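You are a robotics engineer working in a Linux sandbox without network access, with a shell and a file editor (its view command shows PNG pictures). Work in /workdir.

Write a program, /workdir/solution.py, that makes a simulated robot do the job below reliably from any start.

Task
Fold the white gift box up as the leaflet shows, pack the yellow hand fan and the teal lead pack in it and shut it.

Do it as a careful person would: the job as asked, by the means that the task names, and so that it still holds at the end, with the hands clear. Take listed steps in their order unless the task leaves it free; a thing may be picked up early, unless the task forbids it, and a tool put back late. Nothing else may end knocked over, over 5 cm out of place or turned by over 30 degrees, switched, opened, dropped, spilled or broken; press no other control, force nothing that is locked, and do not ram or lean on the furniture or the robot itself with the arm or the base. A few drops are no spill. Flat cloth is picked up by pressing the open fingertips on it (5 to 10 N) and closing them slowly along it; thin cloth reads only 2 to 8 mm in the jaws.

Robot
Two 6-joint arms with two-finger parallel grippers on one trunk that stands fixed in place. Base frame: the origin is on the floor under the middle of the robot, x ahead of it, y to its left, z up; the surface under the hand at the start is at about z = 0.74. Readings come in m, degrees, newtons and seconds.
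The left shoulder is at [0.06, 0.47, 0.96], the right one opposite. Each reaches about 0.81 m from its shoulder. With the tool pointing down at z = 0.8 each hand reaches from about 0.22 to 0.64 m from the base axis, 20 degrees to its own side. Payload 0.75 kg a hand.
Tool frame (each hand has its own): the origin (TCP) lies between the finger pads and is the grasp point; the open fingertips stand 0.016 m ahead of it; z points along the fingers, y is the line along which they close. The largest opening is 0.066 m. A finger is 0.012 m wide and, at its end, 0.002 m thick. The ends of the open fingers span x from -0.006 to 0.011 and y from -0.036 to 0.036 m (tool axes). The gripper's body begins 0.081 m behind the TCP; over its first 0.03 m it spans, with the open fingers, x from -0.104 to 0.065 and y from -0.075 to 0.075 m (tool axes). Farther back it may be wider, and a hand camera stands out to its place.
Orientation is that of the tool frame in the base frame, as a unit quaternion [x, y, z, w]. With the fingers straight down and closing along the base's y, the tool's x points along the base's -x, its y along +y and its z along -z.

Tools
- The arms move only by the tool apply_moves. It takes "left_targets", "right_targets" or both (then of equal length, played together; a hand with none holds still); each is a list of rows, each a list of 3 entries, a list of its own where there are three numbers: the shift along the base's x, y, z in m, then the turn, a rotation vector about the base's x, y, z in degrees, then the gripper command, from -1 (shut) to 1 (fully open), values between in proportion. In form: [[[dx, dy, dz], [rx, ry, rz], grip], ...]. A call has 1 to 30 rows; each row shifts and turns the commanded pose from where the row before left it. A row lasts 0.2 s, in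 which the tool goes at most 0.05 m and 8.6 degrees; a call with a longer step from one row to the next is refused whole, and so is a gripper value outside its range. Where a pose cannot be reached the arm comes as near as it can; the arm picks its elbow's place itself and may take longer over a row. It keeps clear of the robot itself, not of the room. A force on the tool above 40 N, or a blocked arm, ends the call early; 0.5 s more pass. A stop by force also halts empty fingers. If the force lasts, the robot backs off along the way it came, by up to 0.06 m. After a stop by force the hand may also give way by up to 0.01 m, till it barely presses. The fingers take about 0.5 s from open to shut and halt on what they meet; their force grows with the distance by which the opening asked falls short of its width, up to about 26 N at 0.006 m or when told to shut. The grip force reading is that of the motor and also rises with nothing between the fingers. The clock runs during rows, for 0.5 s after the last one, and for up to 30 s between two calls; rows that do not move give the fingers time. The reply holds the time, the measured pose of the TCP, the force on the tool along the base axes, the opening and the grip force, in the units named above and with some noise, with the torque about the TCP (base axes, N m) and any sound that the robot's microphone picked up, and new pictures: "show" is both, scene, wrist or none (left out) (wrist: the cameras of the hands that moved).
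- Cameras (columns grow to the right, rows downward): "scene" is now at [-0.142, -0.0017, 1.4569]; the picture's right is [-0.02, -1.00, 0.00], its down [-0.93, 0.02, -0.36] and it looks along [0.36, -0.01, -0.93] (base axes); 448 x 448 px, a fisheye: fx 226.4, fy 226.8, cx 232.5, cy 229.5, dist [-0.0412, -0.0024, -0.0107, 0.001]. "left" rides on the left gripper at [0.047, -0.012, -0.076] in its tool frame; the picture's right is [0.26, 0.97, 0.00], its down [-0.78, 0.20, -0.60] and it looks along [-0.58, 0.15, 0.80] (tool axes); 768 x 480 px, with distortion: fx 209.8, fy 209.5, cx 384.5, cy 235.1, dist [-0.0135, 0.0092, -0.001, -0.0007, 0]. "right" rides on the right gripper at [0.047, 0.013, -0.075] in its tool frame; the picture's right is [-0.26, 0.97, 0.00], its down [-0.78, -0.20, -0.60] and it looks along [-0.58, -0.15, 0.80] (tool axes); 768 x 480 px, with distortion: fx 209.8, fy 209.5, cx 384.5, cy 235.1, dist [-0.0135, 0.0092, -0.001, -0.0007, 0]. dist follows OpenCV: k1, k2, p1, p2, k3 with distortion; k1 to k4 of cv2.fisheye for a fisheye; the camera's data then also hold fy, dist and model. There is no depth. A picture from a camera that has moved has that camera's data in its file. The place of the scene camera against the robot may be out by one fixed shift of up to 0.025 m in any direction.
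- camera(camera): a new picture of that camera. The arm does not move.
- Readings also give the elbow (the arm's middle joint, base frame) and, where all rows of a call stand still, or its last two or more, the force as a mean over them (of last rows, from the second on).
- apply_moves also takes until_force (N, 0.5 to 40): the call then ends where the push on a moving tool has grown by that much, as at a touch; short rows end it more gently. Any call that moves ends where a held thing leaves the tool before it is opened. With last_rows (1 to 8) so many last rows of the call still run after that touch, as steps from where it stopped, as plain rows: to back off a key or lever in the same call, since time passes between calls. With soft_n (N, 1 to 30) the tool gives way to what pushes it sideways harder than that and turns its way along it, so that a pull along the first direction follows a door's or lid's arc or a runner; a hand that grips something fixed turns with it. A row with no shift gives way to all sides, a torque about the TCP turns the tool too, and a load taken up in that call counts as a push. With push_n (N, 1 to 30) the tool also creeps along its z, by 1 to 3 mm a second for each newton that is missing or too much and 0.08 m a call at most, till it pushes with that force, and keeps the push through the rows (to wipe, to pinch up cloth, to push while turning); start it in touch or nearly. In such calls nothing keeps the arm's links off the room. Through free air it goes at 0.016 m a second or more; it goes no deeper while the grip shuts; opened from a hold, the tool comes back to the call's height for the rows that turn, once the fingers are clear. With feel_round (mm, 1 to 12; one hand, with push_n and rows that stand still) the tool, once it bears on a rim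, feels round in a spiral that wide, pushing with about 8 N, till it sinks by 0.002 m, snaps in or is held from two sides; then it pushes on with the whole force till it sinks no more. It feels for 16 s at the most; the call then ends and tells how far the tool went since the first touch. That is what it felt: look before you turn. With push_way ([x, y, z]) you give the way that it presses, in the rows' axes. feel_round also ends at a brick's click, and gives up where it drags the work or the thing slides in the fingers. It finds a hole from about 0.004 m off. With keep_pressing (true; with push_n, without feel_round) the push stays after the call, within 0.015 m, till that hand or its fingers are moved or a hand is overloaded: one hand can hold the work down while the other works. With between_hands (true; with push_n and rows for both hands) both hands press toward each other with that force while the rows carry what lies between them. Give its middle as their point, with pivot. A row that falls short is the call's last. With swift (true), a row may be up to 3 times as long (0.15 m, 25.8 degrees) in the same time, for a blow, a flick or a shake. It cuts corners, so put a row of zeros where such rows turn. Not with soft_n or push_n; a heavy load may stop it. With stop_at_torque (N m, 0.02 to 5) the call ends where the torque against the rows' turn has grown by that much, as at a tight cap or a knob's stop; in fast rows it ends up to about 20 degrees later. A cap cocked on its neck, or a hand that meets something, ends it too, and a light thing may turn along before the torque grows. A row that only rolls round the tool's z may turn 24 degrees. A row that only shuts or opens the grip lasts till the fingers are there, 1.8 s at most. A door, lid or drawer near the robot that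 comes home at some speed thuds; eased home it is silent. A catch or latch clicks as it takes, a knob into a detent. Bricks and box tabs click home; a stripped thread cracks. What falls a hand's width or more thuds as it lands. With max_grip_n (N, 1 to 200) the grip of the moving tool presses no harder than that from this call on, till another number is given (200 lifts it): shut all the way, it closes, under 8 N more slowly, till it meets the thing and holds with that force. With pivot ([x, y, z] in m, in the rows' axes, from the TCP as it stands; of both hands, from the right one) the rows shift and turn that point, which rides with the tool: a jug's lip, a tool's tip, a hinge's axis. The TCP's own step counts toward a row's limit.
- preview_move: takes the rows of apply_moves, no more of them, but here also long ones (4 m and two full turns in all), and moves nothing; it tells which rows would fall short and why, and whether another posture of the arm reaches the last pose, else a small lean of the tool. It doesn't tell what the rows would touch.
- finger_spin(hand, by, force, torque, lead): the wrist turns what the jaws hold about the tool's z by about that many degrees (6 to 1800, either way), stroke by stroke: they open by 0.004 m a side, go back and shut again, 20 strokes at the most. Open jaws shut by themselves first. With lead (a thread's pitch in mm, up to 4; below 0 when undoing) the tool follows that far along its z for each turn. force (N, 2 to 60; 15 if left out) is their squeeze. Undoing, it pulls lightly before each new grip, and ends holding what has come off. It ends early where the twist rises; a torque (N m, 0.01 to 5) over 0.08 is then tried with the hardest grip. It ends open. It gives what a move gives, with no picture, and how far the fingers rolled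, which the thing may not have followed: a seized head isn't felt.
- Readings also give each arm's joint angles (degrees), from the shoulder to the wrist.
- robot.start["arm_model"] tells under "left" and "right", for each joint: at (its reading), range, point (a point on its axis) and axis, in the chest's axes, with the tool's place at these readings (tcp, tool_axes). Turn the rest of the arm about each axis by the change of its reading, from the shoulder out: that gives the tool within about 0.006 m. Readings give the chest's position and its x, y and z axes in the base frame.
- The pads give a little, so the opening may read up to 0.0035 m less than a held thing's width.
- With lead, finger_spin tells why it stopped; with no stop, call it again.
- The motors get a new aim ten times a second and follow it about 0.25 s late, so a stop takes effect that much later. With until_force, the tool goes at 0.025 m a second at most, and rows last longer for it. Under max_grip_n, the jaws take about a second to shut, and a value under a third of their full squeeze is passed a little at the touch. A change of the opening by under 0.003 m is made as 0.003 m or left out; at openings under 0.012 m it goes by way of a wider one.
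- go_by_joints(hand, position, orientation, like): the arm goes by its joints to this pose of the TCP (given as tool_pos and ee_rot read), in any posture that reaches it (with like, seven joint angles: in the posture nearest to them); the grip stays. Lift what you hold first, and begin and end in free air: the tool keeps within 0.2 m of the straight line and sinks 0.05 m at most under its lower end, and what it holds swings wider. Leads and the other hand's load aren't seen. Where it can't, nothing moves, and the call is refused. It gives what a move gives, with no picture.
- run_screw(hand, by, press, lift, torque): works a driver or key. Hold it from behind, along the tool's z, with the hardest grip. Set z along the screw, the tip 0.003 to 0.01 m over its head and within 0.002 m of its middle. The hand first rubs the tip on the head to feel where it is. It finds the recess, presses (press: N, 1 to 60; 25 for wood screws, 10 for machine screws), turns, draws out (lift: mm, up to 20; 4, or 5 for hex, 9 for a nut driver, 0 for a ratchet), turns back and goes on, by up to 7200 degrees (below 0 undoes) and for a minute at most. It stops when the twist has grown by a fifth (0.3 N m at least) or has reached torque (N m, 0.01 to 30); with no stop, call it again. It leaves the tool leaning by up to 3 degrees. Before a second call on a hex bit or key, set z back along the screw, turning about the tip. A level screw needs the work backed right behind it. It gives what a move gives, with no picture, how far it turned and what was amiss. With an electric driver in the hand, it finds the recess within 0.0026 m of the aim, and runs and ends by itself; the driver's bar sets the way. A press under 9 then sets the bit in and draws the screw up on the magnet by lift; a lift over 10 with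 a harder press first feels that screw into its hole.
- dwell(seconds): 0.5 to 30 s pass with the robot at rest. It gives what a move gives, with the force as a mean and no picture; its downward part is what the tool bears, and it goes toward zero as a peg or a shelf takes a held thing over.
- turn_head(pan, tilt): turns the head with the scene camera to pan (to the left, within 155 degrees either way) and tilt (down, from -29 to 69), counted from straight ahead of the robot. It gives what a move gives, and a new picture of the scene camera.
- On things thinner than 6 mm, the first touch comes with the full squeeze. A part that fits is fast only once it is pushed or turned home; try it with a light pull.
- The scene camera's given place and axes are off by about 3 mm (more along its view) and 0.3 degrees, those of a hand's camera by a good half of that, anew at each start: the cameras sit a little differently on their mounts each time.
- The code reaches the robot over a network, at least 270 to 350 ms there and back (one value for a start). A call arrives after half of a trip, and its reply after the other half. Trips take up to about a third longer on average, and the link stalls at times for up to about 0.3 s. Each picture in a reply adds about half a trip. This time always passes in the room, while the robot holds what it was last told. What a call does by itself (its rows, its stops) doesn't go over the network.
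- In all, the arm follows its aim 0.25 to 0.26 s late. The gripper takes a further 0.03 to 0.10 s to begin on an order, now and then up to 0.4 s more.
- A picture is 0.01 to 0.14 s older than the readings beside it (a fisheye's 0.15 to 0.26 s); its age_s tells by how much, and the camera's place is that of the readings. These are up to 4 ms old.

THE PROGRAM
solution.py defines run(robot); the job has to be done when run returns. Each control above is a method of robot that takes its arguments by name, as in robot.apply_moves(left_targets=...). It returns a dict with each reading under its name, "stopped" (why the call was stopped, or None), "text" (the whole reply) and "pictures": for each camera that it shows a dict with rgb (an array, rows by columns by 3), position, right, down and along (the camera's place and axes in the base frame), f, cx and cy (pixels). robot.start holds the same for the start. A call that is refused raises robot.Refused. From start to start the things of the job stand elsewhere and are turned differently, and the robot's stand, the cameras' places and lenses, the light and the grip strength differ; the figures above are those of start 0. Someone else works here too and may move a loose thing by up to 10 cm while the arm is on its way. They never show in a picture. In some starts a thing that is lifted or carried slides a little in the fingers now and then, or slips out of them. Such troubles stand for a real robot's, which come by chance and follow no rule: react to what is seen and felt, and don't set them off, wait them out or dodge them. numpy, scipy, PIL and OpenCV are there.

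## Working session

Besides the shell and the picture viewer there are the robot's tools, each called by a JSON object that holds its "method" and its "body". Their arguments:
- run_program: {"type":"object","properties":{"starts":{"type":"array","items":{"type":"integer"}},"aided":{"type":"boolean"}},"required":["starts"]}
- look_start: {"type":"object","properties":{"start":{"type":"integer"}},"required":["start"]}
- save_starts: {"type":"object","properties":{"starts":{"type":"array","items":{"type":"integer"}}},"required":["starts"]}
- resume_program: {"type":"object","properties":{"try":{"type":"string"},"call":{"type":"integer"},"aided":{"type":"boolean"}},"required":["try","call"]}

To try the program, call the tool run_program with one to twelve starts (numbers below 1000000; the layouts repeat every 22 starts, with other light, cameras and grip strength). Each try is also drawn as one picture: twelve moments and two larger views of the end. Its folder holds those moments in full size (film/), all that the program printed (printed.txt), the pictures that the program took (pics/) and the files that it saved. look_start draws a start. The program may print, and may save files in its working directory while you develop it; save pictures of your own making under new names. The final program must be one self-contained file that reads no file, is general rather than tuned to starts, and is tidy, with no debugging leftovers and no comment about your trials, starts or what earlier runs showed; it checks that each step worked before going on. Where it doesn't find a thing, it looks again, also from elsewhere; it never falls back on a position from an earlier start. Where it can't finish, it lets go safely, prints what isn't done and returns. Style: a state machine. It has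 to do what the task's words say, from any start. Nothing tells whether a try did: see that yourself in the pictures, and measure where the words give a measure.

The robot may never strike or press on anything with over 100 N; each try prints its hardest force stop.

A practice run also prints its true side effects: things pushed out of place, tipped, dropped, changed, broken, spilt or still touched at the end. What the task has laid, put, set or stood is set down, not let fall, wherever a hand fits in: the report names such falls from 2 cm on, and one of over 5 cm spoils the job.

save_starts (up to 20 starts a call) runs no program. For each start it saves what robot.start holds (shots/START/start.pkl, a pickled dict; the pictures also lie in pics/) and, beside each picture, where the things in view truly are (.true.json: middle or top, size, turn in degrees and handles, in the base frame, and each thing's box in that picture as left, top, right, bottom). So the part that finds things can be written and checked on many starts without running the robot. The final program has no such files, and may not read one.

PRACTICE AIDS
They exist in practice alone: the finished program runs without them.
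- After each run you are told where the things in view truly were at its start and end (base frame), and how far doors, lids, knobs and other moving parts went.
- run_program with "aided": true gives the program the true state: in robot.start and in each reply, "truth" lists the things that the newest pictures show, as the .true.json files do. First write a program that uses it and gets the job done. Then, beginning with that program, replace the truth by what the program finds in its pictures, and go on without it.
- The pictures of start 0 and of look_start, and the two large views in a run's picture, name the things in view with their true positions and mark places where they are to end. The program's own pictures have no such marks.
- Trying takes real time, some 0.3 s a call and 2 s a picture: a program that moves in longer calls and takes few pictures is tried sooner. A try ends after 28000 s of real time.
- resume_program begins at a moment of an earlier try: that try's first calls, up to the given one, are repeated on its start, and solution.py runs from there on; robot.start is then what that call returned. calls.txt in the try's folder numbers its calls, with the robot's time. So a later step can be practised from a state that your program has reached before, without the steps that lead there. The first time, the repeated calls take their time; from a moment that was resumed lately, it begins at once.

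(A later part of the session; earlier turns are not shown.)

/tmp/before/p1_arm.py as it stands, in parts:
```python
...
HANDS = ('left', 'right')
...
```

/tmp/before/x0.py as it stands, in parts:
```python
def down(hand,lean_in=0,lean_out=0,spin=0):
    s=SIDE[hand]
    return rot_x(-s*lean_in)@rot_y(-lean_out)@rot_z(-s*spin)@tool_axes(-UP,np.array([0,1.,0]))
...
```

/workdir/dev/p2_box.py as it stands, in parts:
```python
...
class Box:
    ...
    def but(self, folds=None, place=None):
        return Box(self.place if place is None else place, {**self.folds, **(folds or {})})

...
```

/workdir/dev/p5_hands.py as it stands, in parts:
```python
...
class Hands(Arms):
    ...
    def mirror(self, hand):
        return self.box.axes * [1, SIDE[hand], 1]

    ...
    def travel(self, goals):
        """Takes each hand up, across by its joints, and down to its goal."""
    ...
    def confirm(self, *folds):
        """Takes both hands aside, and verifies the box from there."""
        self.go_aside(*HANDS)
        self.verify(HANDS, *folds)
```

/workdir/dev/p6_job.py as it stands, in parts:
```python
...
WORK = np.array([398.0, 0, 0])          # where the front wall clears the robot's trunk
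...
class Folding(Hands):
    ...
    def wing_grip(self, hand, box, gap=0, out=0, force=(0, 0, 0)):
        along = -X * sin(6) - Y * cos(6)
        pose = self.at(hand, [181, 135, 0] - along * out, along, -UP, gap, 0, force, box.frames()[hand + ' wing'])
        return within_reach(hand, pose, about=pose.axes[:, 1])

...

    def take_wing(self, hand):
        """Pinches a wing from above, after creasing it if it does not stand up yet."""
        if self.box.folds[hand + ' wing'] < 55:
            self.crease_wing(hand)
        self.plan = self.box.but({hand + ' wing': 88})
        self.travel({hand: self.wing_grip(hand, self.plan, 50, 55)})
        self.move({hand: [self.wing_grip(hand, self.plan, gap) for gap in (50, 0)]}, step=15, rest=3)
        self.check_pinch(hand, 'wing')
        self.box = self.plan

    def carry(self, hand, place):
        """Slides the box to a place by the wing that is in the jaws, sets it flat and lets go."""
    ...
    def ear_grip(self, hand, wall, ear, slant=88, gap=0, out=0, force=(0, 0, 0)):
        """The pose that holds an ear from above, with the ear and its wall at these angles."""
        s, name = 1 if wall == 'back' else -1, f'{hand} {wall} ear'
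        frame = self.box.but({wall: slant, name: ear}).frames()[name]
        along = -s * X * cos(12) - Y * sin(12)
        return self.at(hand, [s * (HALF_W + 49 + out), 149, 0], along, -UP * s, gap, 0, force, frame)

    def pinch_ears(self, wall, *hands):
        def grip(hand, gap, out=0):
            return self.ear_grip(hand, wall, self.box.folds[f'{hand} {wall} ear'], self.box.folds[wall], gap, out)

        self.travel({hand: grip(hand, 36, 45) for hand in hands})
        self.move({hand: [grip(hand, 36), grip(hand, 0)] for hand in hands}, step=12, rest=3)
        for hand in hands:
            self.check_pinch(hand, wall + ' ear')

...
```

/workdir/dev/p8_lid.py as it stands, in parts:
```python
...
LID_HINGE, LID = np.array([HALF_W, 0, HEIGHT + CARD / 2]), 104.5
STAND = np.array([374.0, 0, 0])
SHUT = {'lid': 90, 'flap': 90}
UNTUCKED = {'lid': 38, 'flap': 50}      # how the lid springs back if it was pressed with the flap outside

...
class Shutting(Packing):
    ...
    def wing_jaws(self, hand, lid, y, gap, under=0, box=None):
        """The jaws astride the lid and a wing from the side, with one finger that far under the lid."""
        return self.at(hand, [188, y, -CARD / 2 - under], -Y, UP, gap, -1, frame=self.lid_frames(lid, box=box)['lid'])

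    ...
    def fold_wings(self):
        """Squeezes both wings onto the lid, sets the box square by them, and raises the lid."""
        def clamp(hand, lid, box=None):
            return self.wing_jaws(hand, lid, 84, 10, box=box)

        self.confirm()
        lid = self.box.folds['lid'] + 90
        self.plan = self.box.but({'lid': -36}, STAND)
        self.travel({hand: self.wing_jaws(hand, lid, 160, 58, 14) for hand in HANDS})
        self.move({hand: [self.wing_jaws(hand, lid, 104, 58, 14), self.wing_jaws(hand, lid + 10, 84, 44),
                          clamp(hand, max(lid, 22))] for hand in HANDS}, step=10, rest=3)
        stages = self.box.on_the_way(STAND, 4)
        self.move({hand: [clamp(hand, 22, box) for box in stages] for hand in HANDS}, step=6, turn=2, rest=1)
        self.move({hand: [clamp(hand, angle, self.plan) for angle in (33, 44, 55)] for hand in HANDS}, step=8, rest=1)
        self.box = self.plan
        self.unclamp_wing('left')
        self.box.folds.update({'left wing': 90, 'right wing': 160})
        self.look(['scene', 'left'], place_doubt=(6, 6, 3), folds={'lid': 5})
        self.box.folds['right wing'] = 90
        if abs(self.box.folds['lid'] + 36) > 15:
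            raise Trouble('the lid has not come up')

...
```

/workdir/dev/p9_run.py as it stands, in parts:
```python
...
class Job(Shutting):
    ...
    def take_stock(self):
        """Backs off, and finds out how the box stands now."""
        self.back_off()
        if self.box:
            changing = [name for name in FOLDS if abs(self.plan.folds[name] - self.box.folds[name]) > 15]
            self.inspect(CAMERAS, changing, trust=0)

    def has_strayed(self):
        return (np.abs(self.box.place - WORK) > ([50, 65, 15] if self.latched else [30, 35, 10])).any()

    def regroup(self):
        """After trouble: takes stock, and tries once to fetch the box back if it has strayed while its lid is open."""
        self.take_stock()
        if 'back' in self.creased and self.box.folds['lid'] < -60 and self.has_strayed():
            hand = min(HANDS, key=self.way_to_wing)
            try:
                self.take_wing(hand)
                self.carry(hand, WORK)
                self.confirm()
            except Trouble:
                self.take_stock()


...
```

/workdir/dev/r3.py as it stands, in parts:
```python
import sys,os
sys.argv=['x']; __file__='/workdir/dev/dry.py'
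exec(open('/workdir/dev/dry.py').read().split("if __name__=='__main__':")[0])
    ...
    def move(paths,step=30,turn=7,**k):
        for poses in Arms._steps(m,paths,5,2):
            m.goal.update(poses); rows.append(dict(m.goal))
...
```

```bash
cd /workdir; python3 - <<'E'
def sub(f,a,b):
    p='/workdir/dev/'+f; s=open(p).read(); assert s.count(a)==1,(f,a,s.count(a)); open(p,'w').write(s.replace(a,b))
sub('p6_job.py','''    def pinch_ears(self, wall, *hands):
        def grip(hand, gap, out=0):
            return self.ear_grip(hand, wall, self.box.folds[f'{hand} {wall} ear'], self.box.folds[wall], gap, out)

        self.travel({hand: grip(hand, 36, 45) for hand in hands})
        self.move({hand: [grip(hand, 36), grip(hand, 0)] for hand in hands}, step=12, rest=3)
''','''    def pinch_ears(self, wall, *hands):
        """Comes in from the side, so that a wing that leans over an ear is pushed up and not down."""
        def grip(hand, gap, out=0):
            return self.ear_grip(hand, wall, self.box.folds[f'{hand} {wall} ear'], self.box.folds[wall], gap, out)

        self.travel({hand: grip(hand, 36, 45).but(self.mirror(hand) @ (22 * Y)) for hand in hands})
        self.move({hand: [grip(hand, 36, 42), grip(hand, 36), grip(hand, 0)] for hand in hands}, step=12, rest=3)
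''')
sub('p6_job.py','''        self.travel({hand: self.wing_grip(hand, self.plan, 50, 55)})
        self.move({hand: [self.wing_grip(hand, self.plan, gap) for gap in (50, 0)]}, step=15, rest=3)
''','''        self.travel({hand: self.wing_grip(hand, self.plan, 60, 55)})
        self.move({hand: [self.wing_grip(hand, self.plan, gap) for gap in (60, 0)]}, step=15, rest=3)
''')
sub('p8_lid.py','''STAND = np.array([374.0, 0, 0])
''','''STAND = np.array([374.0, 0, 0])
WING_GAP = {'left': 5, 'right': 9}      # the left wing is to lean in and stop the flap, the right one to clear the fan
''')
sub('p8_lid.py','return self.wing_jaws(hand, lid, 84, 10, box=box)','return self.wing_jaws(hand, lid, 84, WING_GAP[hand], box=box)')
sub('p8_lid.py',"{'left wing': 90, 'right wing': 160}","{'left wing': 100, 'right wing': 160}")
sub('p9_run.py','''        if 'back' in self.creased and self.box.folds['lid'] < -60 and self.has_strayed():
            hand = min(HANDS, key=self.way_to_wing)
            try:
                self.take_wing(hand)
                self.carry(hand, WORK)
                self.confirm()
            except Trouble:
                self.take_stock()
''','''        if 'back' not in self.creased or self.box.folds['lid'] > -60 or not self.has_strayed():
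            return
        hand = min(filter(self.wing_stands, HANDS), key=self.way_to_wing, default=None)
        if hand:
            try:
                self.take_wing(hand)
                self.carry(hand, WORK)
                self.confirm()
            except Trouble:
                self.take_stock()
''')
sub('p6_job.py','''    def take_wing(self, hand):
        """Pinches a wing from above, after creasing it if it does not stand up yet."""
        if self.box.folds[hand + ' wing'] < 55:
''','''    def wing_stands(self, hand):
        return self.box.folds[hand + ' wing'] > 55

    def take_wing(self, hand):
        """Pinches a wing from above, after creasing it if it does not stand up yet."""
        if not self.wing_stands(hand):
''')
E
python3 dev/r3.py | sed -n '3,22p'; dev/dall 9,4 "ears,left side,wings,centre,back wall"; awk 'length>120{print FILENAME": "FNR": "length}' dev/p[1-9]*_*.py; cat dev/b1.py; sed -n 1,40p dev/inj.py
```

```text
[ 81.8 166.3 145.7] gap 36 rear tip [ 98.  156.5 143.7] tip-wing 26.4 finger-wing 26.3 tip-ear 80.0
[ 81.8 166.3 140.8] gap 36 rear tip [ 98.  156.5 138.8] tip-wing 24.6 finger-wing 24.3 tip-ear 75.4
[ 81.8 166.3 135.9] gap 36 rear tip [ 98.  156.5 133.9] tip-wing 23.6 finger-wing 22.3 tip-ear 70.8
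[ 81.8 166.3 131. ] gap 36 rear tip [ 98.  156.5 129.1] tip-wing 23.3 finger-wing 20.2 tip-ear 66.3
[ 81.8 166.3 126.2] gap 36 rear tip [ 98.  156.5 124.2] tip-wing 23.7 finger-wing 18.2 tip-ear 61.8
[ 81.8 166.3 121.3] gap 36 rear tip [ 98.  156.5 119.3] tip-wing 24.9 finger-wing 16.2 tip-ear 57.4
[ 81.8 166.3 116.4] gap 36 rear tip [ 98.  156.5 114.4] tip-wing 26.3 finger-wing 14.1 tip-ear 53.1
[ 81.8 166.3 111.5] gap 36 rear tip [ 98.  156.5 109.5] tip-wing 27.8 finger-wing 12.1 tip-ear 48.9
[ 81.8 166.3 106.6] gap 36 rear tip [ 98.  156.5 104.6] tip-wing 29.2 finger-wing 10.1 tip-ear 44.7
[ 81.8 166.3 101.7] gap 36 rear tip [ 98.  156.5  99.8] tip-wing 30.6 finger-wing 8.1 tip-ear 40.6
[ 81.8 166.3  96.9] gap 36 rear tip [ 98.  156.5  94.9] tip-wing 32.1 finger-wing 6.3 tip-ear 36.4
[ 81.8 166.3  92. ] gap 36 rear tip [ 98.  156.5  90. ] tip-wing 33.5 finger-wing 4.6 tip-ear 32.4
[ 81.8 161.9  91.4] gap 36 rear tip [ 97.9 152.1  89.4] tip-wing 29.4 finger-wing 0.2 tip-ear 30.7
[ 81.7 157.5  90.8] gap 36 rear tip [ 97.8 147.7  88.8] tip-wing 25.4 finger-wing 0.0 tip-ear 29.4
[ 81.6 153.1  90.2] gap 36 rear tip [ 97.8 143.3  88.2] tip-wing 21.4 finger-wing 0.0 tip-ear 28.3
[ 81.5 148.7  89.6] gap 36 rear tip [ 97.7 138.9  87.6] tip-wing 17.3 finger-wing 0.0 tip-ear 27.6
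[ 81.5 144.3  89. ] gap 36 rear tip [ 97.6 134.5  87. ] tip-wing 13.3 finger-wing 0.0 tip-ear 27.7
[ 80.9 144.3  84.4] gap 36 rear tip [ 97.1 134.5  82.4] tip-wing 14.7 finger-wing 0.0 tip-ear 24.3
[ 80.3 144.3  79.7] gap 36 rear tip [ 96.5 134.5  77.8] tip-wing 16.0 finger-wing 0.0 tip-ear 21.4
[ 79.8 144.3  75.1] gap 36 rear tip [ 95.9 134.5  73.1] tip-wing 17.4 finger-wing 0.0 tip-ear 19.2
9 (299, -58, -15)
  35 let_go<centre_bla {lf+1/back: 0.0, lf-1/back: 0.0}
  55 crease_bac<fold_back_ {left singular: 15}
4 (338, -105, 30)
  15 hold<pin {right singular: 15}
  25 let_go<centre_bla {right singular: 15, rf+1/back: 0.0, rf-1/back: 0.0}
  45 crease_bac<fold_back_ {right singular: 15}
def body(m): pass
LAY=[(365,-142),(305,-15),(312,18),(331,29),(338,-105),(341,78),(259,34),(337,9),(296,-35),(299,-58),(323,2),(291,80),(318,58),(332,-47),(254,22),(297,-46),(283,-63),(281,18),(287,-13),(329,-56),(282,-70),(286,-5)]
def install(m,plans):
    k=int(np.argmin([np.hypot(x-m.tb[0],y-m.tb[1]) for x,y in LAY])); todo=[list(p) for p in plans.get(k,[])]; log('layout',k,todo)
    def hook(s,control,a):
        for p in todo:
            state,tag,n,what=p
            if n<0 or state not in getattr(s,'now','') or not s.tag.startswith(tag) or control!='apply_moves': continue
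            p[2]-=1
            if n: continue
            log('@@ INJECT',s.n,p)
            if what=='T':
                s.hook=None; s.recover(HANDS); s.hook=hook; raise Trouble('injected')
            if what[0]=='drop':
                for key in a:
                    if key.endswith('targets'):
                        for row in a[key][int(what[1]*len(a[key])):]: row[2]=0.7
                        a[key]+=[[[0,0,0],[0,0,0],g] for g in (0.7,0.7,-1,-1,-1)][:30-len(a[key])]
    m.hook=hook
    for p in todo:
        if p[3][0]=='shift':
            p[2]=-1; name=[n for n in STATES if p[0] in n][0]; act,*r=STATES[name]
            def shifted(job,act=act,p=p,done=[]):
                if not done: done.append(1); log('@@ INJECT',job.n,p); job.box=job.plan=job.box.but(place=job.box.place+p[3][1])
                return act(job)
            STATES[name]=(shifted,*r)
```

```bash
cd /workdir; ./mr b1
```

```text
(no output)
```

{"method": "run_program", "body": {"starts": [206,207,212,213,214,215,216,217,218,219,220,221], "aided": true}}

```text
start 206: the program ran to its end; ended at 812 s after 369 calls; force stops 0; side effects: none; picture: runs/097_start206/film.png
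truly, at the start (base frame, m): white gift box middle [0.296, -0.035, 0.741], turned -106.0 degrees; yellow hand fan middle [0.389, 0.4, 0.774], turned 90.0 degrees; white gift box inside top [0.3, -0.036, 0.742], turned -106.0 degrees; teal lead pack middle [0.542, -0.295, 0.751], turned -152.0 degrees; white gift box right back ear middle [0.343, -0.194, 0.741], turned to 0.0 degrees (shut 90.0, open 0.0); white gift box back wall middle [0.384, -0.061, 0.741], turned to -0.0 degrees (shut 90.0, open 0.0); white gift box right outer wall middle [0.253, -0.185, 0.741], turned to -0.0 degrees (shut 90.0, open 0.0); white gift box right wall top middle [0.242, -0.223, 0.741], turned to 0.0 degrees (shut 90.0, open 0.0); white gift box right lid wing middle [0.432, -0.218, 0.741], turned to 0.0 degrees (shut 90.0, open 0.0); white gift box lid middle [0.47, -0.086, 0.741], turned to -0.0 degrees (shut 90.0, open 0.0); white gift box right front ear middle [0.172, -0.145, 0.741], turned to -0.0 degrees (shut 90.0, open 0.0); white gift box front wall middle [0.209, -0.01, 0.741], turned to -0.0 degrees (shut 90.0, open 0.0); white gift box right inner wall middle [0.231, -0.261, 0.741], turned to 0.0 degrees (shut 90.0, open 0.0); white gift box left wall top middle [0.351, 0.153, 0.741], turned to 0.0 degrees (shut 90.0, open 0.0); white gift box left outer wall middle [0.34, 0.115, 0.741], turned to -0.0 degrees (shut 90.0, open 0.0); white gift box left inner wall middle [0.362, 0.19, 0.741], turned to 0.0 degrees (shut 90.0, open 0.0)
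truly, at the end (base frame, m): white gift box right wall top middle [0.38, -0.119, 0.816], turned to 96.4 degrees (shut 90.0, open 0.0); white gift box left wall top middle [0.377, 0.114, 0.816], turned to 85.9 degrees (shut 90.0, open 0.0); white gift box right lid wing middle [0.381, -0.109, 0.786], turned to 96.9 degrees (shut 90.0, open 0.0); white gift box right outer wall middle [0.38, -0.121, 0.779], turned to 89.7 degrees (shut 90.0, open 0.0); white gift box left outer wall middle [0.377, 0.116, 0.779], turned to 89.7 degrees (shut 90.0, open 0.0); white gift box left lid wing middle [0.379, 0.102, 0.786], turned to 101.5 degrees (shut 90.0, open 0.0); white gift box right inner wall middle [0.379, -0.116, 0.779], turned to 83.1 degrees (shut 90.0, open 0.0); white gift box left inner wall middle [0.377, 0.111, 0.779], turned to 93.6 degrees (shut 90.0, open 0.0); white gift box lid middle [0.379, -0.002, 0.814], turned to 91.4 degrees (shut 90.0, open 0.0); white gift box back wall middle [0.431, -0.002, 0.779], turned to 90.8 degrees (shut 90.0, open 0.0); white gift box front wall middle [0.325, -0.003, 0.778], turned to 89.4 degrees (shut 90.0, open 0.0); white gift box tuck flap middle [0.327, -0.003, 0.777], turned to 88.2 degrees (shut 90.0, open 0.0); gift box leaflet middle [0.757, 0.024, 0.873], turned -91.0 degrees
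truly, parts that move: white gift box right back ear turns from 90 (shut) to 0 (open) degrees: 0 at the start, -75.8 to 152.9 on the way, 89.5 at the end; white gift box back wall turns from 90 (shut) to 0 (open) degrees: -0 at the start, -0 to 165.8 on the way, 90.8 at the end; white gift box right outer wall turns from 90 (shut) to 0 (open) degrees: -0 at the start, -0 to 90.3 on the way, 89.7 at the end; white gift box right wall top turns from 90 (shut) to 0 (open) degrees: 0 at the start, 0 to 97.9 on the way, 96.4 at the end; white gift box right lid wing turns from 90 (shut) to 0 (open) degrees: 0 at the start, 0 to 172 on the way, 96.9 at the end; white gift box lid turns from 90 (shut) to 0 (open) degrees: -0 at the start, -140 to 91.5 on the way, 91.4 at the end; white gift box right front ear turns from 90 (shut) to 0 (open) degrees: -0 at the start, -74 to 168.3 on the way, 89.5 at the end; white gift box front wall turns from 90 (shut) to 0 (open) degrees: -0 at the start, -0 to 163.2 on the way, 89.4 at the end
Done: the box is folded, packed and shut.
n369 real 1237 (378, -2, 1.0, 0) lid=91

start 207: the program ran to its end; ended at 851 s after 380 calls; force stops 0; side effects: none; picture: runs/097_start207/film.png
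truly, at the start (base frame, m): white gift box middle [0.299, -0.058, 0.741], turned -105.0 degrees; yellow hand fan middle [0.451, 0.248, 0.774], turned -67.0 degrees; white gift box inside top [0.303, -0.059, 0.742], turned -105.0 degrees; teal lead pack middle [0.295, -0.485, 0.751], turned -116.0 degrees; white gift box right lid wing middle [0.439, -0.237, 0.741], turned to 0.0 degrees (shut 90.0, open 0.0); white gift box left outer wall middle [0.339, 0.093, 0.741], turned to -0.0 degrees (shut 90.0, open 0.0); white gift box left front ear middle [0.249, 0.1, 0.741], turned to -0.0 degrees (shut 90.0, open 0.0); white gift box front wall middle [0.212, -0.035, 0.741], turned to -0.0 degrees (shut 90.0, open 0.0); white gift box right back ear middle [0.35, -0.216, 0.741], turned to 0.0 degrees (shut 90.0, open 0.0); white gift box left wall top middle [0.349, 0.132, 0.741], turned to 0.0 degrees (shut 90.0, open 0.0); white gift box left back ear middle [0.421, 0.055, 0.741], turned to 0.0 degrees (shut 90.0, open 0.0); white gift box back wall middle [0.388, -0.081, 0.741], turned to -0.0 degrees (shut 90.0, open 0.0); white gift box left inner wall middle [0.359, 0.17, 0.741], turned to 0.0 degrees (shut 90.0, open 0.0); white gift box right inner wall middle [0.24, -0.285, 0.741], turned to 0.0 degrees (shut 90.0, open 0.0); white gift box right wall top middle [0.25, -0.247, 0.741], turned to 0.0 degrees (shut 90.0, open 0.0); white gift box right outer wall middle [0.26, -0.209, 0.741], turned to -0.0 degrees (shut 90.0, open 0.0)
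truly, at the end (base frame, m): white gift box right wall top middle [0.375, -0.122, 0.816], turned to 96.3 degrees (shut 90.0, open 0.0); white gift box left wall top middle [0.368, 0.111, 0.816], turned to 89.0 degrees (shut 90.0, open 0.0); white gift box right lid wing middle [0.376, -0.112, 0.786], turned to 97.4 degrees (shut 90.0, open 0.0); white gift box right outer wall middle [0.375, -0.124, 0.779], turned to 89.7 degrees (shut 90.0, open 0.0); white gift box right inner wall middle [0.375, -0.119, 0.779], turned to 83.1 degrees (shut 90.0, open 0.0); white gift box left outer wall middle [0.368, 0.113, 0.779], turned to 89.7 degrees (shut 90.0, open 0.0); white gift box left lid wing middle [0.37, 0.099, 0.786], turned to 100.1 degrees (shut 90.0, open 0.0); white gift box left inner wall middle [0.368, 0.108, 0.779], turned to 90.5 degrees (shut 90.0, open 0.0); white gift box lid middle [0.372, -0.006, 0.814], turned to 91.4 degrees (shut 90.0, open 0.0); white gift box back wall middle [0.425, -0.004, 0.779], turned to 90.9 degrees (shut 90.0, open 0.0); white gift box front wall middle [0.318, -0.007, 0.778], turned to 89.4 degrees (shut 90.0, open 0.0); white gift box tuck flap middle [0.32, -0.007, 0.777], turned to 88.3 degrees (shut 90.0, open 0.0); gift box leaflet middle [0.717, -0.17, 0.873], turned -90.0 degrees
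truly, parts that move: white gift box right lid wing turns from 90 (shut) to 0 (open) degrees: 0 at the start, 0 to 172 on the way, 97.4 at the end; white gift box left outer wall turns from 90 (shut) to 0 (open) degrees: -0 at the start, -0.6 to 90.3 on the way, 89.7 at the end; white gift box left front ear turns from 90 (shut) to 0 (open) degrees: -0 at the start, -74.2 to 163.6 on the way, 89.5 at the end; white gift box front wall turns from 90 (shut) to 0 (open) degrees: -0 at the start, -0 to 163.3 on the way, 89.4 at the end; white gift box right back ear turns from 90 (shut) to 0 (open) degrees: 0 at the start, -75.5 to 154.7 on the way, 89.5 at the end; white gift box left wall top turns from 90 (shut) to 0 (open) degrees: 0 at the start, -1.7 to 96.9 on the way, 89 at the end; white gift box left back ear turns from 90 (shut) to 0 (open) degrees: 0 at the start, -75.5 to 152.4 on the way, 89.5 at the end; white gift box back wall turns from 90 (shut) to 0 (open) degrees: -0 at the start, -0 to 165.6 on the way, 90.9 at the end
Done: the box is folded, packed and shut.
n380 real 1287 (372, -6, 2.0, 0) lid=91

start 212: the program ran to its end; ended at 884 s after 411 calls; force stops 0; side effects: none; picture: runs/097_start212/film.png
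truly, at the start (base frame, m): white gift box middle [0.254, 0.022, 0.741], turned -85.0 degrees; yellow hand fan middle [0.25, 0.371, 0.774], turned 147.0 degrees; white gift box inside top [0.258, 0.022, 0.742], turned -85.0 degrees; teal lead pack middle [0.374, -0.389, 0.751], turned -11.0 degrees; white gift box left back ear middle [0.331, 0.169, 0.741], turned to 0.0 degrees (shut 90.0, open 0.0); white gift box left lid wing middle [0.422, 0.175, 0.741], turned to 0.0 degrees (shut 90.0, open 0.0); white gift box right back ear middle [0.355, -0.11, 0.741], turned to 0.0 degrees (shut 90.0, open 0.0); white gift box right outer wall middle [0.268, -0.134, 0.741], turned to -0.0 degrees (shut 90.0, open 0.0); white gift box right wall top middle [0.271, -0.173, 0.741], turned to 0.0 degrees (shut 90.0, open 0.0); white gift box left outer wall middle [0.24, 0.177, 0.741], turned to -0.0 degrees (shut 90.0, open 0.0); white gift box right lid wing middle [0.446, -0.1, 0.741], turned to 0.0 degrees (shut 90.0, open 0.0); white gift box right inner wall middle [0.275, -0.213, 0.741], turned to 0.0 degrees (shut 90.0, open 0.0); white gift box left wall top middle [0.237, 0.217, 0.741], turned to 0.0 degrees (shut 90.0, open 0.0); white gift box left inner wall middle [0.233, 0.256, 0.741], turned to 0.0 degrees (shut 90.0, open 0.0); white gift box back wall middle [0.345, 0.03, 0.741], turned to -0.0 degrees (shut 90.0, open 0.0); white gift box lid middle [0.434, 0.037, 0.741], turned to -0.0 degrees (shut 90.0, open 0.0)
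truly, at the end (base frame, m): white gift box middle [0.385, -0.001, 0.741], turned -95.0 degrees; white gift box right wall top middle [0.376, -0.117, 0.816], turned to 96.1 degrees (shut 90.0, open 0.0); white gift box left wall top middle [0.395, 0.114, 0.816], turned to 87.4 degrees (shut 90.0, open 0.0); white gift box right lid wing middle [0.377, -0.108, 0.786], turned to 95.5 degrees (shut 90.0, open 0.0); white gift box right outer wall middle [0.375, -0.12, 0.779], turned to 89.7 degrees (shut 90.0, open 0.0); white gift box left outer wall middle [0.395, 0.117, 0.779], turned to 89.7 degrees (shut 90.0, open 0.0); white gift box left lid wing middle [0.395, 0.102, 0.786], turned to 102.9 degrees (shut 90.0, open 0.0); white gift box left inner wall middle [0.395, 0.112, 0.779], turned to 92.0 degrees (shut 90.0, open 0.0); white gift box right inner wall middle [0.376, -0.114, 0.779], turned to 83.3 degrees (shut 90.0, open 0.0); white gift box lid middle [0.385, -0.001, 0.814], turned to 91.3 degrees (shut 90.0, open 0.0); white gift box back wall middle [0.438, -0.006, 0.779], turned to 91.0 degrees (shut 90.0, open 0.0); white gift box front wall middle [0.331, 0.003, 0.778], turned to 89.3 degrees (shut 90.0, open 0.0); gift box leaflet middle [0.712, -0.028, 0.873], turned -93.0 degrees
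truly, parts that move: white gift box left back ear turns from 90 (shut) to 0 (open) degrees: 0 at the start, -71.9 to 151.6 on the way, 89.5 at the end; white gift box left lid wing turns from 90 (shut) to 0 (open) degrees: 0 at the start, 0 to 172 on the way, 102.9 at the end; white gift box right back ear turns from 90 (shut) to 0 (open) degrees: 0 at the start, -71.9 to 154.8 on the way, 89.5 at the end; white gift box right outer wall turns from 90 (shut) to 0 (open) degrees: -0 at the start, -0.2 to 90.3 on the way, 89.7 at the end; white gift box right wall top turns from 90 (shut) to 0 (open) degrees: 0 at the start, -3.4 to 96.7 on the way, 96.1 at the end; white gift box left outer wall turns from 90 (shut) to 0 (open) degrees: -0 at the start, -0 to 90.3 on the way, 89.7 at the end; white gift box right lid wing turns from 90 (shut) to 0 (open) degrees: 0 at the start, 0 to 172 on the way, 95.5 at the end; white gift box right inner wall turns from 90 (shut) to 0 (open) degrees: 0 at the start, -0.2 to 106.6 on the way, 83.3 at the end
Trouble in "fold the wings in": stopped in row 8 (left hand): the held thing left the tool; the commanded pose is now the measured one.
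Trouble in "tuck the flap in": the lid is stuck.
Done: the box is folded, packed and shut.
n411 real 1430 (385, -1, -5.0, 0) lid=91

start 213: the program ran to its end; ended at 782 s after 335 calls; force stops 1, the hardest at 40 N; side effects: none; picture: runs/097_start213/film.png
truly, at the start (base frame, m): white gift box middle [0.297, -0.046, 0.741], turned -88.0 degrees; yellow hand fan middle [0.504, 0.304, 0.774], turned -79.0 degrees; white gift box inside top [0.301, -0.046, 0.742], turned -88.0 degrees; teal lead pack middle [0.413, -0.484, 0.751], turned 146.0 degrees; white gift box right back ear middle [0.391, -0.183, 0.741], turned to 0.0 degrees (shut 90.0, open 0.0); white gift box right outer wall middle [0.302, -0.202, 0.741], turned to -0.0 degrees (shut 90.0, open 0.0); white gift box right wall top middle [0.304, -0.242, 0.741], turned to 0.0 degrees (shut 90.0, open 0.0); white gift box right inner wall middle [0.305, -0.281, 0.741], turned to 0.0 degrees (shut 90.0, open 0.0); white gift box left outer wall middle [0.292, 0.11, 0.741], turned to -0.0 degrees (shut 90.0, open 0.0); white gift box right lid wing middle [0.483, -0.178, 0.741], turned to 0.0 degrees (shut 90.0, open 0.0); white gift box left front ear middle [0.203, 0.091, 0.741], turned to -0.0 degrees (shut 90.0, open 0.0); white gift box left wall top middle [0.291, 0.15, 0.741], turned to 0.0 degrees (shut 90.0, open 0.0); white gift box right front ear middle [0.213, -0.189, 0.741], turned to -0.0 degrees (shut 90.0, open 0.0); white gift box left inner wall middle [0.29, 0.189, 0.741], turned to 0.0 degrees (shut 90.0, open 0.0); white gift box left back ear middle [0.382, 0.096, 0.741], turned to 0.0 degrees (shut 90.0, open 0.0); white gift box back wall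 middle [0.388, -0.043, 0.741], turned to -0.0 degrees (shut 90.0, open 0.0)
truly, at the end (base frame, m): white gift box middle [0.37, -0.006, 0.741], turned -91.0 degrees; white gift box right wall top middle [0.367, -0.122, 0.816], turned to 96.2 degrees (shut 90.0, open 0.0); white gift box left wall top middle [0.372, 0.111, 0.816], turned to 88.7 degrees (shut 90.0, open 0.0); white gift box right lid wing middle [0.368, -0.111, 0.786], turned to 99.0 degrees (shut 90.0, open 0.0); white gift box right outer wall middle [0.367, -0.124, 0.779], turned to 89.7 degrees (shut 90.0, open 0.0); white gift box right inner wall middle [0.367, -0.119, 0.779], turned to 83.3 degrees (shut 90.0, open 0.0); white gift box left outer wall middle [0.372, 0.113, 0.779], turned to 89.7 degrees (shut 90.0, open 0.0); white gift box left lid wing middle [0.373, 0.099, 0.786], turned to 100.6 degrees (shut 90.0, open 0.0); white gift box left inner wall middle [0.372, 0.108, 0.779], turned to 90.7 degrees (shut 90.0, open 0.0); white gift box lid middle [0.37, -0.006, 0.814], turned to 91.3 degrees (shut 90.0, open 0.0); white gift box back wall middle [0.422, -0.007, 0.779], turned to 90.9 degrees (shut 90.0, open 0.0); white gift box front wall middle [0.316, -0.004, 0.778], turned to 89.4 degrees (shut 90.0, open 0.0); white gift box tuck flap middle [0.318, -0.005, 0.777], turned to 88.3 degrees (shut 90.0, open 0.0); gift box leaflet middle [0.767, -0.139, 0.873], turned -91.0 degrees
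truly, parts that move: white gift box right back ear turns from 90 (shut) to 0 (open) degrees: 0 at the start, -76.8 to 154.1 on the way, 89.5 at the end; white gift box right outer wall turns from 90 (shut) to 0 (open) degrees: -0 at the start, -0.1 to 90.3 on the way, 89.7 at the end; white gift box right wall top turns from 90 (shut) to 0 (open) degrees: 0 at the start, -3.3 to 96.9 on the way, 96.2 at the end; white gift box right inner wall turns from 90 (shut) to 0 (open) degrees: 0 at the start, 0 to 99.9 on the way, 83.3 at the end; white gift box left outer wall turns from 90 (shut) to 0 (open) degrees: -0 at the start, -0.4 to 90.3 on the way, 89.7 at the end; white gift box right lid wing turns from 90 (shut) to 0 (open) degrees: 0 at the start, 0 to 172 on the way, 99 at the end; white gift box left front ear turns from 90 (shut) to 0 (open) degrees: -0 at the start, -75.6 to 161.7 on the way, 89.5 at the end; white gift box left wall top turns from 90 (shut) to 0 (open) degrees: 0 at the start, -3.6 to 96.4 on the way, 88.7 at the end
Done: the box is folded, packed and shut.
n335 real 1176 (370, -6, -1.0, 0) lid=91

start 214: the program ran to its end; ended at 796 s after 357 calls; force stops 0; side effects: none; picture: runs/097_start214/film.png
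truly, at the start (base frame, m): white gift box middle [0.283, -0.063, 0.741], turned -94.0 degrees; yellow hand fan middle [0.38, 0.341, 0.774], turned -58.0 degrees; white gift box inside top [0.287, -0.063, 0.742], turned -94.0 degrees; teal lead pack middle [0.405, -0.329, 0.751], turned -14.0 degrees; white gift box right lid wing middle [0.454, -0.213, 0.741], turned to 0.0 degrees (shut 90.0, open 0.0); white gift box right back ear middle [0.362, -0.208, 0.741], turned to 0.0 degrees (shut 90.0, open 0.0); white gift box right outer wall middle [0.272, -0.219, 0.741], turned to -0.0 degrees (shut 90.0, open 0.0); white gift box right wall top middle [0.269, -0.258, 0.741], turned to 0.0 degrees (shut 90.0, open 0.0); white gift box right inner wall middle [0.267, -0.297, 0.741], turned to 0.0 degrees (shut 90.0, open 0.0); white gift box lid middle [0.463, -0.075, 0.741], turned to -0.0 degrees (shut 90.0, open 0.0); white gift box back wall middle [0.374, -0.069, 0.741], turned to -0.0 degrees (shut 90.0, open 0.0); white gift box left wall top middle [0.296, 0.132, 0.741], turned to 0.0 degrees (shut 90.0, open 0.0); white gift box left inner wall middle [0.299, 0.172, 0.741], turned to 0.0 degrees (shut 90.0, open 0.0); white gift box left outer wall middle [0.294, 0.093, 0.741], turned to -0.0 degrees (shut 90.0, open 0.0); white gift box tuck flap middle [0.55, -0.081, 0.741], turned to -0.0 degrees (shut 90.0, open 0.0); white gift box left back ear middle [0.382, 0.07, 0.741], turned to 0.0 degrees (shut 90.0, open 0.0)
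truly, at the end (base frame, m): white gift box middle [0.389, -0.011, 0.741], turned -95.0 degrees; white gift box right wall top middle [0.38, -0.127, 0.816], turned to 96.8 degrees (shut 90.0, open 0.0); white gift box left wall top middle [0.398, 0.105, 0.816], turned to 87.5 degrees (shut 90.0, open 0.0); white gift box right lid wing middle [0.381, -0.119, 0.786], turned to 95.0 degrees (shut 90.0, open 0.0); white gift box right outer wall middle [0.379, -0.129, 0.779], turned to 89.7 degrees (shut 90.0, open 0.0); white gift box right inner wall middle [0.38, -0.124, 0.779], turned to 82.6 degrees (shut 90.0, open 0.0); white gift box left outer wall middle [0.398, 0.107, 0.779], turned to 89.7 degrees (shut 90.0, open 0.0); white gift box left lid wing middle [0.398, 0.093, 0.786], turned to 101.1 degrees (shut 90.0, open 0.0); white gift box left inner wall middle [0.398, 0.102, 0.779], turned to 91.9 degrees (shut 90.0, open 0.0); white gift box lid middle [0.389, -0.011, 0.814], turned to 91.4 degrees (shut 90.0, open 0.0); white gift box back wall middle [0.441, -0.015, 0.779], turned to 90.8 degrees (shut 90.0, open 0.0); white gift box front wall middle [0.335, -0.007, 0.778], turned to 89.3 degrees (shut 90.0, open 0.0); gift box leaflet middle [0.724, -0.033, 0.873], turned -90.0 degrees; manual carton middle [0.7, -0.5, 0.795], turned -88.0 degrees
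truly, parts that move: white gift box right lid wing turns from 90 (shut) to 0 (open) degrees: 0 at the start, 0 to 172 on the way, 95 at the end; white gift box right back ear turns from 90 (shut) to 0 (open) degrees: 0 at the start, -73.9 to 153.2 on the way, 89.5 at the end; white gift box right outer wall turns from 90 (shut) to 0 (open) degrees: -0 at the start, -0 to 90.3 on the way, 89.7 at the end; white gift box right wall top turns from 90 (shut) to 0 (open) degrees: 0 at the start, -3.5 to 96.9 on the way, 96.8 at the end; white gift box right inner wall turns from 90 (shut) to 0 (open) degrees: 0 at the start, 0 to 97.6 on the way, 82.6 at the end; white gift box lid turns from 90 (shut) to 0 (open) degrees: -0 at the start, -140 to 91.5 on the way, 91.4 at the end; white gift box back wall turns from 90 (shut) to 0 (open) degrees: -0 at the start, -0 to 165.2 on the way, 90.8 at the end; white gift box left wall top turns from 90 (shut) to 0 (open) degrees: 0 at the start, -3.5 to 90 on the way, 87.5 at the end
Done: the box is folded, packed and shut.
n357 real 1227 (389, -11, -5.0, 0) lid=91

start 215: the program ran to its end; ended at 796 s after 361 calls; force stops 0; side effects: none; picture: runs/097_start215/film.png
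truly, at the start (base frame, m): white gift box middle [0.281, 0.018, 0.741], turned -100.0 degrees; yellow hand fan middle [0.514, 0.338, 0.774], turned -45.0 degrees; white gift box inside top [0.285, 0.018, 0.742], turned -100.0 degrees; teal lead pack middle [0.49, -0.233, 0.751], turned 69.0 degrees; white gift box left back ear middle [0.393, 0.141, 0.741], turned to 0.0 degrees (shut 90.0, open 0.0); white gift box left wall top middle [0.314, 0.211, 0.741], turned to 0.0 degrees (shut 90.0, open 0.0); white gift box left inner wall middle [0.321, 0.25, 0.741], turned to 0.0 degrees (shut 90.0, open 0.0); white gift box left outer wall middle [0.307, 0.172, 0.741], turned to -0.0 degrees (shut 90.0, open 0.0); white gift box left lid wing middle [0.483, 0.124, 0.741], turned to 0.0 degrees (shut 90.0, open 0.0); white gift box right back ear middle [0.345, -0.134, 0.741], turned to 0.0 degrees (shut 90.0, open 0.0); white gift box right outer wall middle [0.254, -0.135, 0.741], turned to -0.0 degrees (shut 90.0, open 0.0); white gift box right wall top middle [0.248, -0.175, 0.741], turned to 0.0 degrees (shut 90.0, open 0.0); white gift box left front ear middle [0.217, 0.171, 0.741], turned to -0.0 degrees (shut 90.0, open 0.0); white gift box right lid wing middle [0.436, -0.149, 0.741], turned to 0.0 degrees (shut 90.0, open 0.0); white gift box back wall middle [0.371, 0.003, 0.741], turned to -0.0 degrees (shut 90.0, open 0.0); white gift box right inner wall middle [0.241, -0.213, 0.741], turned to 0.0 degrees (shut 90.0, open 0.0)
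truly, at the end (base frame, m): white gift box middle [0.377, -0.004, 0.741], turned -91.0 degrees; white gift box left wall top middle [0.379, 0.112, 0.816], turned to 87.1 degrees (shut 90.0, open 0.0); white gift box right wall top middle [0.375, -0.12, 0.816], turned to 92.5 degrees (shut 90.0, open 0.0); white gift box left lid wing middle [0.38, 0.102, 0.786], turned to 98.5 degrees (shut 90.0, open 0.0); white gift box left outer wall middle [0.379, 0.114, 0.779], turned to 89.7 degrees (shut 90.0, open 0.0); white gift box right lid wing middle [0.376, -0.111, 0.786], turned to 95.8 degrees (shut 90.0, open 0.0); white gift box left inner wall middle [0.379, 0.109, 0.779], turned to 92.4 degrees (shut 90.0, open 0.0); white gift box right outer wall middle [0.375, -0.123, 0.779], turned to 89.7 degrees (shut 90.0, open 0.0); white gift box right inner wall middle [0.375, -0.118, 0.779], turned to 87.0 degrees (shut 90.0, open 0.0); white gift box lid middle [0.377, -0.004, 0.814], turned to 91.5 degrees (shut 90.0, open 0.0); white gift box back wall middle [0.43, -0.005, 0.779], turned to 90.8 degrees (shut 90.0, open 0.0); white gift box front wall middle [0.323, -0.003, 0.778], turned to 89.4 degrees (shut 90.0, open 0.0); gift box leaflet middle [0.715, 0.006, 0.873], turned -92.0 degrees
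truly, parts that move: white gift box left back ear turns from 90 (shut) to 0 (open) degrees: 0 at the start, -69.3 to 154.2 on the way, 89.5 at the end; white gift box left wall top turns from 90 (shut) to 0 (open) degrees: 0 at the start, 0 to 91.1 on the way, 87.1 at the end; white gift box left inner wall turns from 90 (shut) to 0 (open) degrees: 0 at the start, 0 to 107.7 on the way, 92.4 at the end; white gift box left outer wall turns from 90 (shut) to 0 (open) degrees: -0 at the start, -0.6 to 90 on the way, 89.7 at the end; white gift box left lid wing turns from 90 (shut) to 0 (open) degrees: 0 at the start, 0 to 172 on the way, 98.5 at the end; white gift box right back ear turns from 90 (shut) to 0 (open) degrees: 0 at the start, -69.3 to 154.2 on the way, 89.5 at the end; white gift box right outer wall turns from 90 (shut) to 0 (open) degrees: -0 at the start, -0.1 to 90.3 on the way, 89.7 at the end; white gift box right wall top turns from 90 (shut) to 0 (open) degrees: 0 at the start, 0 to 97.1 on the way, 92.5 at the end
Done: the box is folded, packed and shut.
n361 real 1161 (377, -4, -1.0, 0) lid=92

start 216: the program ran to its end; ended at 846 s after 380 calls; force stops 0; side effects: none; picture: runs/097_start216/film.png
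truly, at the start (base frame, m): white gift box middle [0.287, -0.013, 0.741], turned -96.0 degrees; yellow hand fan middle [0.45, 0.432, 0.774], turned -149.0 degrees; white gift box inside top [0.291, -0.013, 0.742], turned -96.0 degrees; teal lead pack middle [0.424, -0.341, 0.751], turned 107.0 degrees; white gift box left wall top middle [0.31, 0.182, 0.741], turned to 0.0 degrees (shut 90.0, open 0.0); white gift box left back ear middle [0.392, 0.116, 0.741], turned to 0.0 degrees (shut 90.0, open 0.0); white gift box left inner wall middle [0.314, 0.221, 0.741], turned to 0.0 degrees (shut 90.0, open 0.0); white gift box left outer wall middle [0.305, 0.142, 0.741], turned to -0.0 degrees (shut 90.0, open 0.0); white gift box left lid wing middle [0.483, 0.104, 0.741], turned to 0.0 degrees (shut 90.0, open 0.0); white gift box left front ear middle [0.215, 0.136, 0.741], turned to -0.0 degrees (shut 90.0, open 0.0); white gift box back wall middle [0.378, -0.023, 0.741], turned to -0.0 degrees (shut 90.0, open 0.0); white gift box lid middle [0.467, -0.033, 0.741], turned to -0.0 degrees (shut 90.0, open 0.0); white gift box right outer wall middle [0.27, -0.168, 0.741], turned to -0.0 degrees (shut 90.0, open 0.0); white gift box front wall middle [0.197, -0.003, 0.741], turned to -0.0 degrees (shut 90.0, open 0.0); white gift box right back ear middle [0.36, -0.162, 0.741], turned to 0.0 degrees (shut 90.0, open 0.0); white gift box right front ear middle [0.183, -0.142, 0.741], turned to -0.0 degrees (shut 90.0, open 0.0)
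truly, at the end (base frame, m): white gift box middle [0.379, -0.003, 0.741], turned -92.0 degrees; white gift box right wall top middle [0.376, -0.119, 0.816], turned to 96.7 degrees (shut 90.0, open 0.0); white gift box left wall top middle [0.382, 0.114, 0.816], turned to 87.4 degrees (shut 90.0, open 0.0); white gift box right lid wing middle [0.377, -0.11, 0.786], turned to 94.8 degrees (shut 90.0, open 0.0); white gift box right outer wall middle [0.376, -0.121, 0.779], turned to 89.7 degrees (shut 90.0, open 0.0); white gift box left outer wall middle [0.382, 0.116, 0.779], turned to 89.7 degrees (shut 90.0, open 0.0); white gift box left lid wing middle [0.383, 0.102, 0.786], turned to 101.3 degrees (shut 90.0, open 0.0); white gift box right inner wall middle [0.376, -0.116, 0.779], turned to 82.7 degrees (shut 90.0, open 0.0); white gift box left inner wall middle [0.382, 0.111, 0.779], turned to 92.1 degrees (shut 90.0, open 0.0); white gift box lid middle [0.379, -0.003, 0.814], turned to 91.3 degrees (shut 90.0, open 0.0); white gift box back wall middle [0.432, -0.004, 0.779], turned to 91.0 degrees (shut 90.0, open 0.0); white gift box front wall middle [0.325, -0.001, 0.778], turned to 89.3 degrees (shut 90.0, open 0.0); gift box leaflet middle [0.724, 0.039, 0.873], turned -90.0 degrees; manual carton middle [0.7, -0.45, 0.795], turned -88.0 degrees
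truly, parts that move: white gift box left wall top turns from 90 (shut) to 0 (open) degrees: 0 at the start, -3.4 to 96.3 on the way, 87.4 at the end; white gift box left back ear turns from 90 (shut) to 0 (open) degrees: 0 at the start, -79.8 to 153.4 on the way, 89.5 at the end; white gift box left inner wall turns from 90 (shut) to 0 (open) degrees: 0 at the start, -0.9 to 106 on the way, 92.1 at the end; white gift box left outer wall turns from 90 (shut) to 0 (open) degrees: -0 at the start, -0.4 to 90.3 on the way, 89.7 at the end; white gift box left lid wing turns from 90 (shut) to 0 (open) degrees: 0 at the start, 0 to 172 on the way, 101.3 at the end; white gift box left front ear turns from 90 (shut) to 0 (open) degrees: -0 at the start, -72.7 to 164.1 on the way, 89.5 at the end; white gift box back wall turns from 90 (shut) to 0 (open) degrees: -0 at the start, -0 to 167.1 on the way, 91 at the end; white gift box lid turns from 90 (shut) to 0 (open) degrees: -0 at the start, -140 to 91.3 on the way, 91.3 at the end
Done: the box is folded, packed and shut.
n380 real 1286 (379, -3, -2.0, 0) lid=91

start 217: the program ran to its end; ended at 820 s after 367 calls; force stops 0; side effects: none; picture: runs/097_start217/film.png
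truly, at the start (base frame, m): white gift box middle [0.329, -0.056, 0.741], turned -66.0 degrees; yellow hand fan middle [0.431, 0.339, 0.774], turned 126.0 degrees; white gift box inside top [0.333, -0.054, 0.742], turned -66.0 degrees; teal lead pack middle [0.32, -0.406, 0.751], turned 152.0 degrees; white gift box left back ear middle [0.353, 0.108, 0.741], turned to 0.0 degrees (shut 90.0, open 0.0); white gift box left outer wall middle [0.265, 0.086, 0.741], turned to -0.0 degrees (shut 90.0, open 0.0); white gift box back wall middle [0.412, -0.018, 0.741], turned to -0.0 degrees (shut 90.0, open 0.0); white gift box left wall top middle [0.248, 0.122, 0.741], turned to 0.0 degrees (shut 90.0, open 0.0); white gift box left lid wing middle [0.437, 0.145, 0.741], turned to 0.0 degrees (shut 90.0, open 0.0); white gift box left inner wall middle [0.232, 0.158, 0.741], turned to 0.0 degrees (shut 90.0, open 0.0); white gift box lid middle [0.494, 0.019, 0.741], turned to -0.0 degrees (shut 90.0, open 0.0); white gift box left front ear middle [0.19, 0.034, 0.741], turned to -0.0 degrees (shut 90.0, open 0.0); white gift box right inner wall middle [0.427, -0.27, 0.741], turned to 0.0 degrees (shut 90.0, open 0.0); white gift box right wall top middle [0.41, -0.234, 0.741], turned to 0.0 degrees (shut 90.0, open 0.0); white gift box front wall middle [0.247, -0.094, 0.741], turned to -0.0 degrees (shut 90.0, open 0.0); white gift box right outer wall middle [0.394, -0.198, 0.741], turned to -0.0 degrees (shut 90.0, open 0.0)
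truly, at the end (base frame, m): white gift box middle [0.39, -0.005, 0.741], turned -92.0 degrees; white gift box right wall top middle [0.386, -0.121, 0.816], turned to 88.6 degrees (shut 90.0, open 0.0); white gift box left wall top middle [0.394, 0.111, 0.816], turned to 87.8 degrees (shut 90.0, open 0.0); white gift box right lid wing middle [0.388, -0.112, 0.786], turned to 97.6 degrees (shut 90.0, open 0.0); white gift box right outer wall middle [0.386, -0.124, 0.779], turned to 89.7 degrees (shut 90.0, open 0.0); white gift box right inner wall middle [0.387, -0.119, 0.779], turned to 90.9 degrees (shut 90.0, open 0.0); white gift box left outer wall middle [0.394, 0.113, 0.779], turned to 89.7 degrees (shut 90.0, open 0.0); white gift box left lid wing middle [0.395, 0.099, 0.786], turned to 101.3 degrees (shut 90.0, open 0.0); white gift box left inner wall middle [0.394, 0.108, 0.779], turned to 91.7 degrees (shut 90.0, open 0.0); white gift box lid middle [0.391, -0.005, 0.814], turned to 91.5 degrees (shut 90.0, open 0.0); white gift box back wall middle [0.443, -0.007, 0.779], turned to 90.8 degrees (shut 90.0, open 0.0); white gift box front wall middle [0.337, -0.003, 0.778], turned to 89.4 degrees (shut 90.0, open 0.0); white gift box tuck flap middle [0.339, -0.003, 0.777], turned to 88.2 degrees (shut 90.0, open 0.0); gift box leaflet middle [0.77, 0.021, 0.873], turned -90.0 degrees
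truly, parts that move: white gift box left back ear turns from 90 (shut) to 0 (open) degrees: 0 at the start, -72.8 to 153.6 on the way, 89.5 at the end; white gift box left outer wall turns from 90 (shut) to 0 (open) degrees: -0 at the start, -0.1 to 90 on the way, 89.7 at the end; white gift box back wall turns from 90 (shut) to 0 (open) degrees: -0 at the start, -0 to 165.1 on the way, 90.8 at the end; white gift box left wall top turns from 90 (shut) to 0 (open) degrees: 0 at the start, -0.1 to 94.8 on the way, 87.8 at the end; white gift box left lid wing turns from 90 (shut) to 0 (open) degrees: 0 at the start, 0 to 172 on the way, 101.3 at the end; white gift box left inner wall turns from 90 (shut) to 0 (open) degrees: 0 at the start, -0.1 to 113.5 on the way, 91.7 at the end; white gift box lid turns from 90 (shut) to 0 (open) degrees: -0 at the start, -140 to 91.5 on the way, 91.5 at the end; white gift box left front ear turns from 90 (shut) to 0 (open) degrees: -0 at the start, -77.2 to 162.6 on the way, 89.5 at the end
Done: the box is folded, packed and shut.
n367 real 1203 (390, -5, -2.0, 0) lid=92

start 218: the program ran to its end; ended at 875 s after 377 calls; force stops 0; side effects: none; picture: runs/097_start218/film.png
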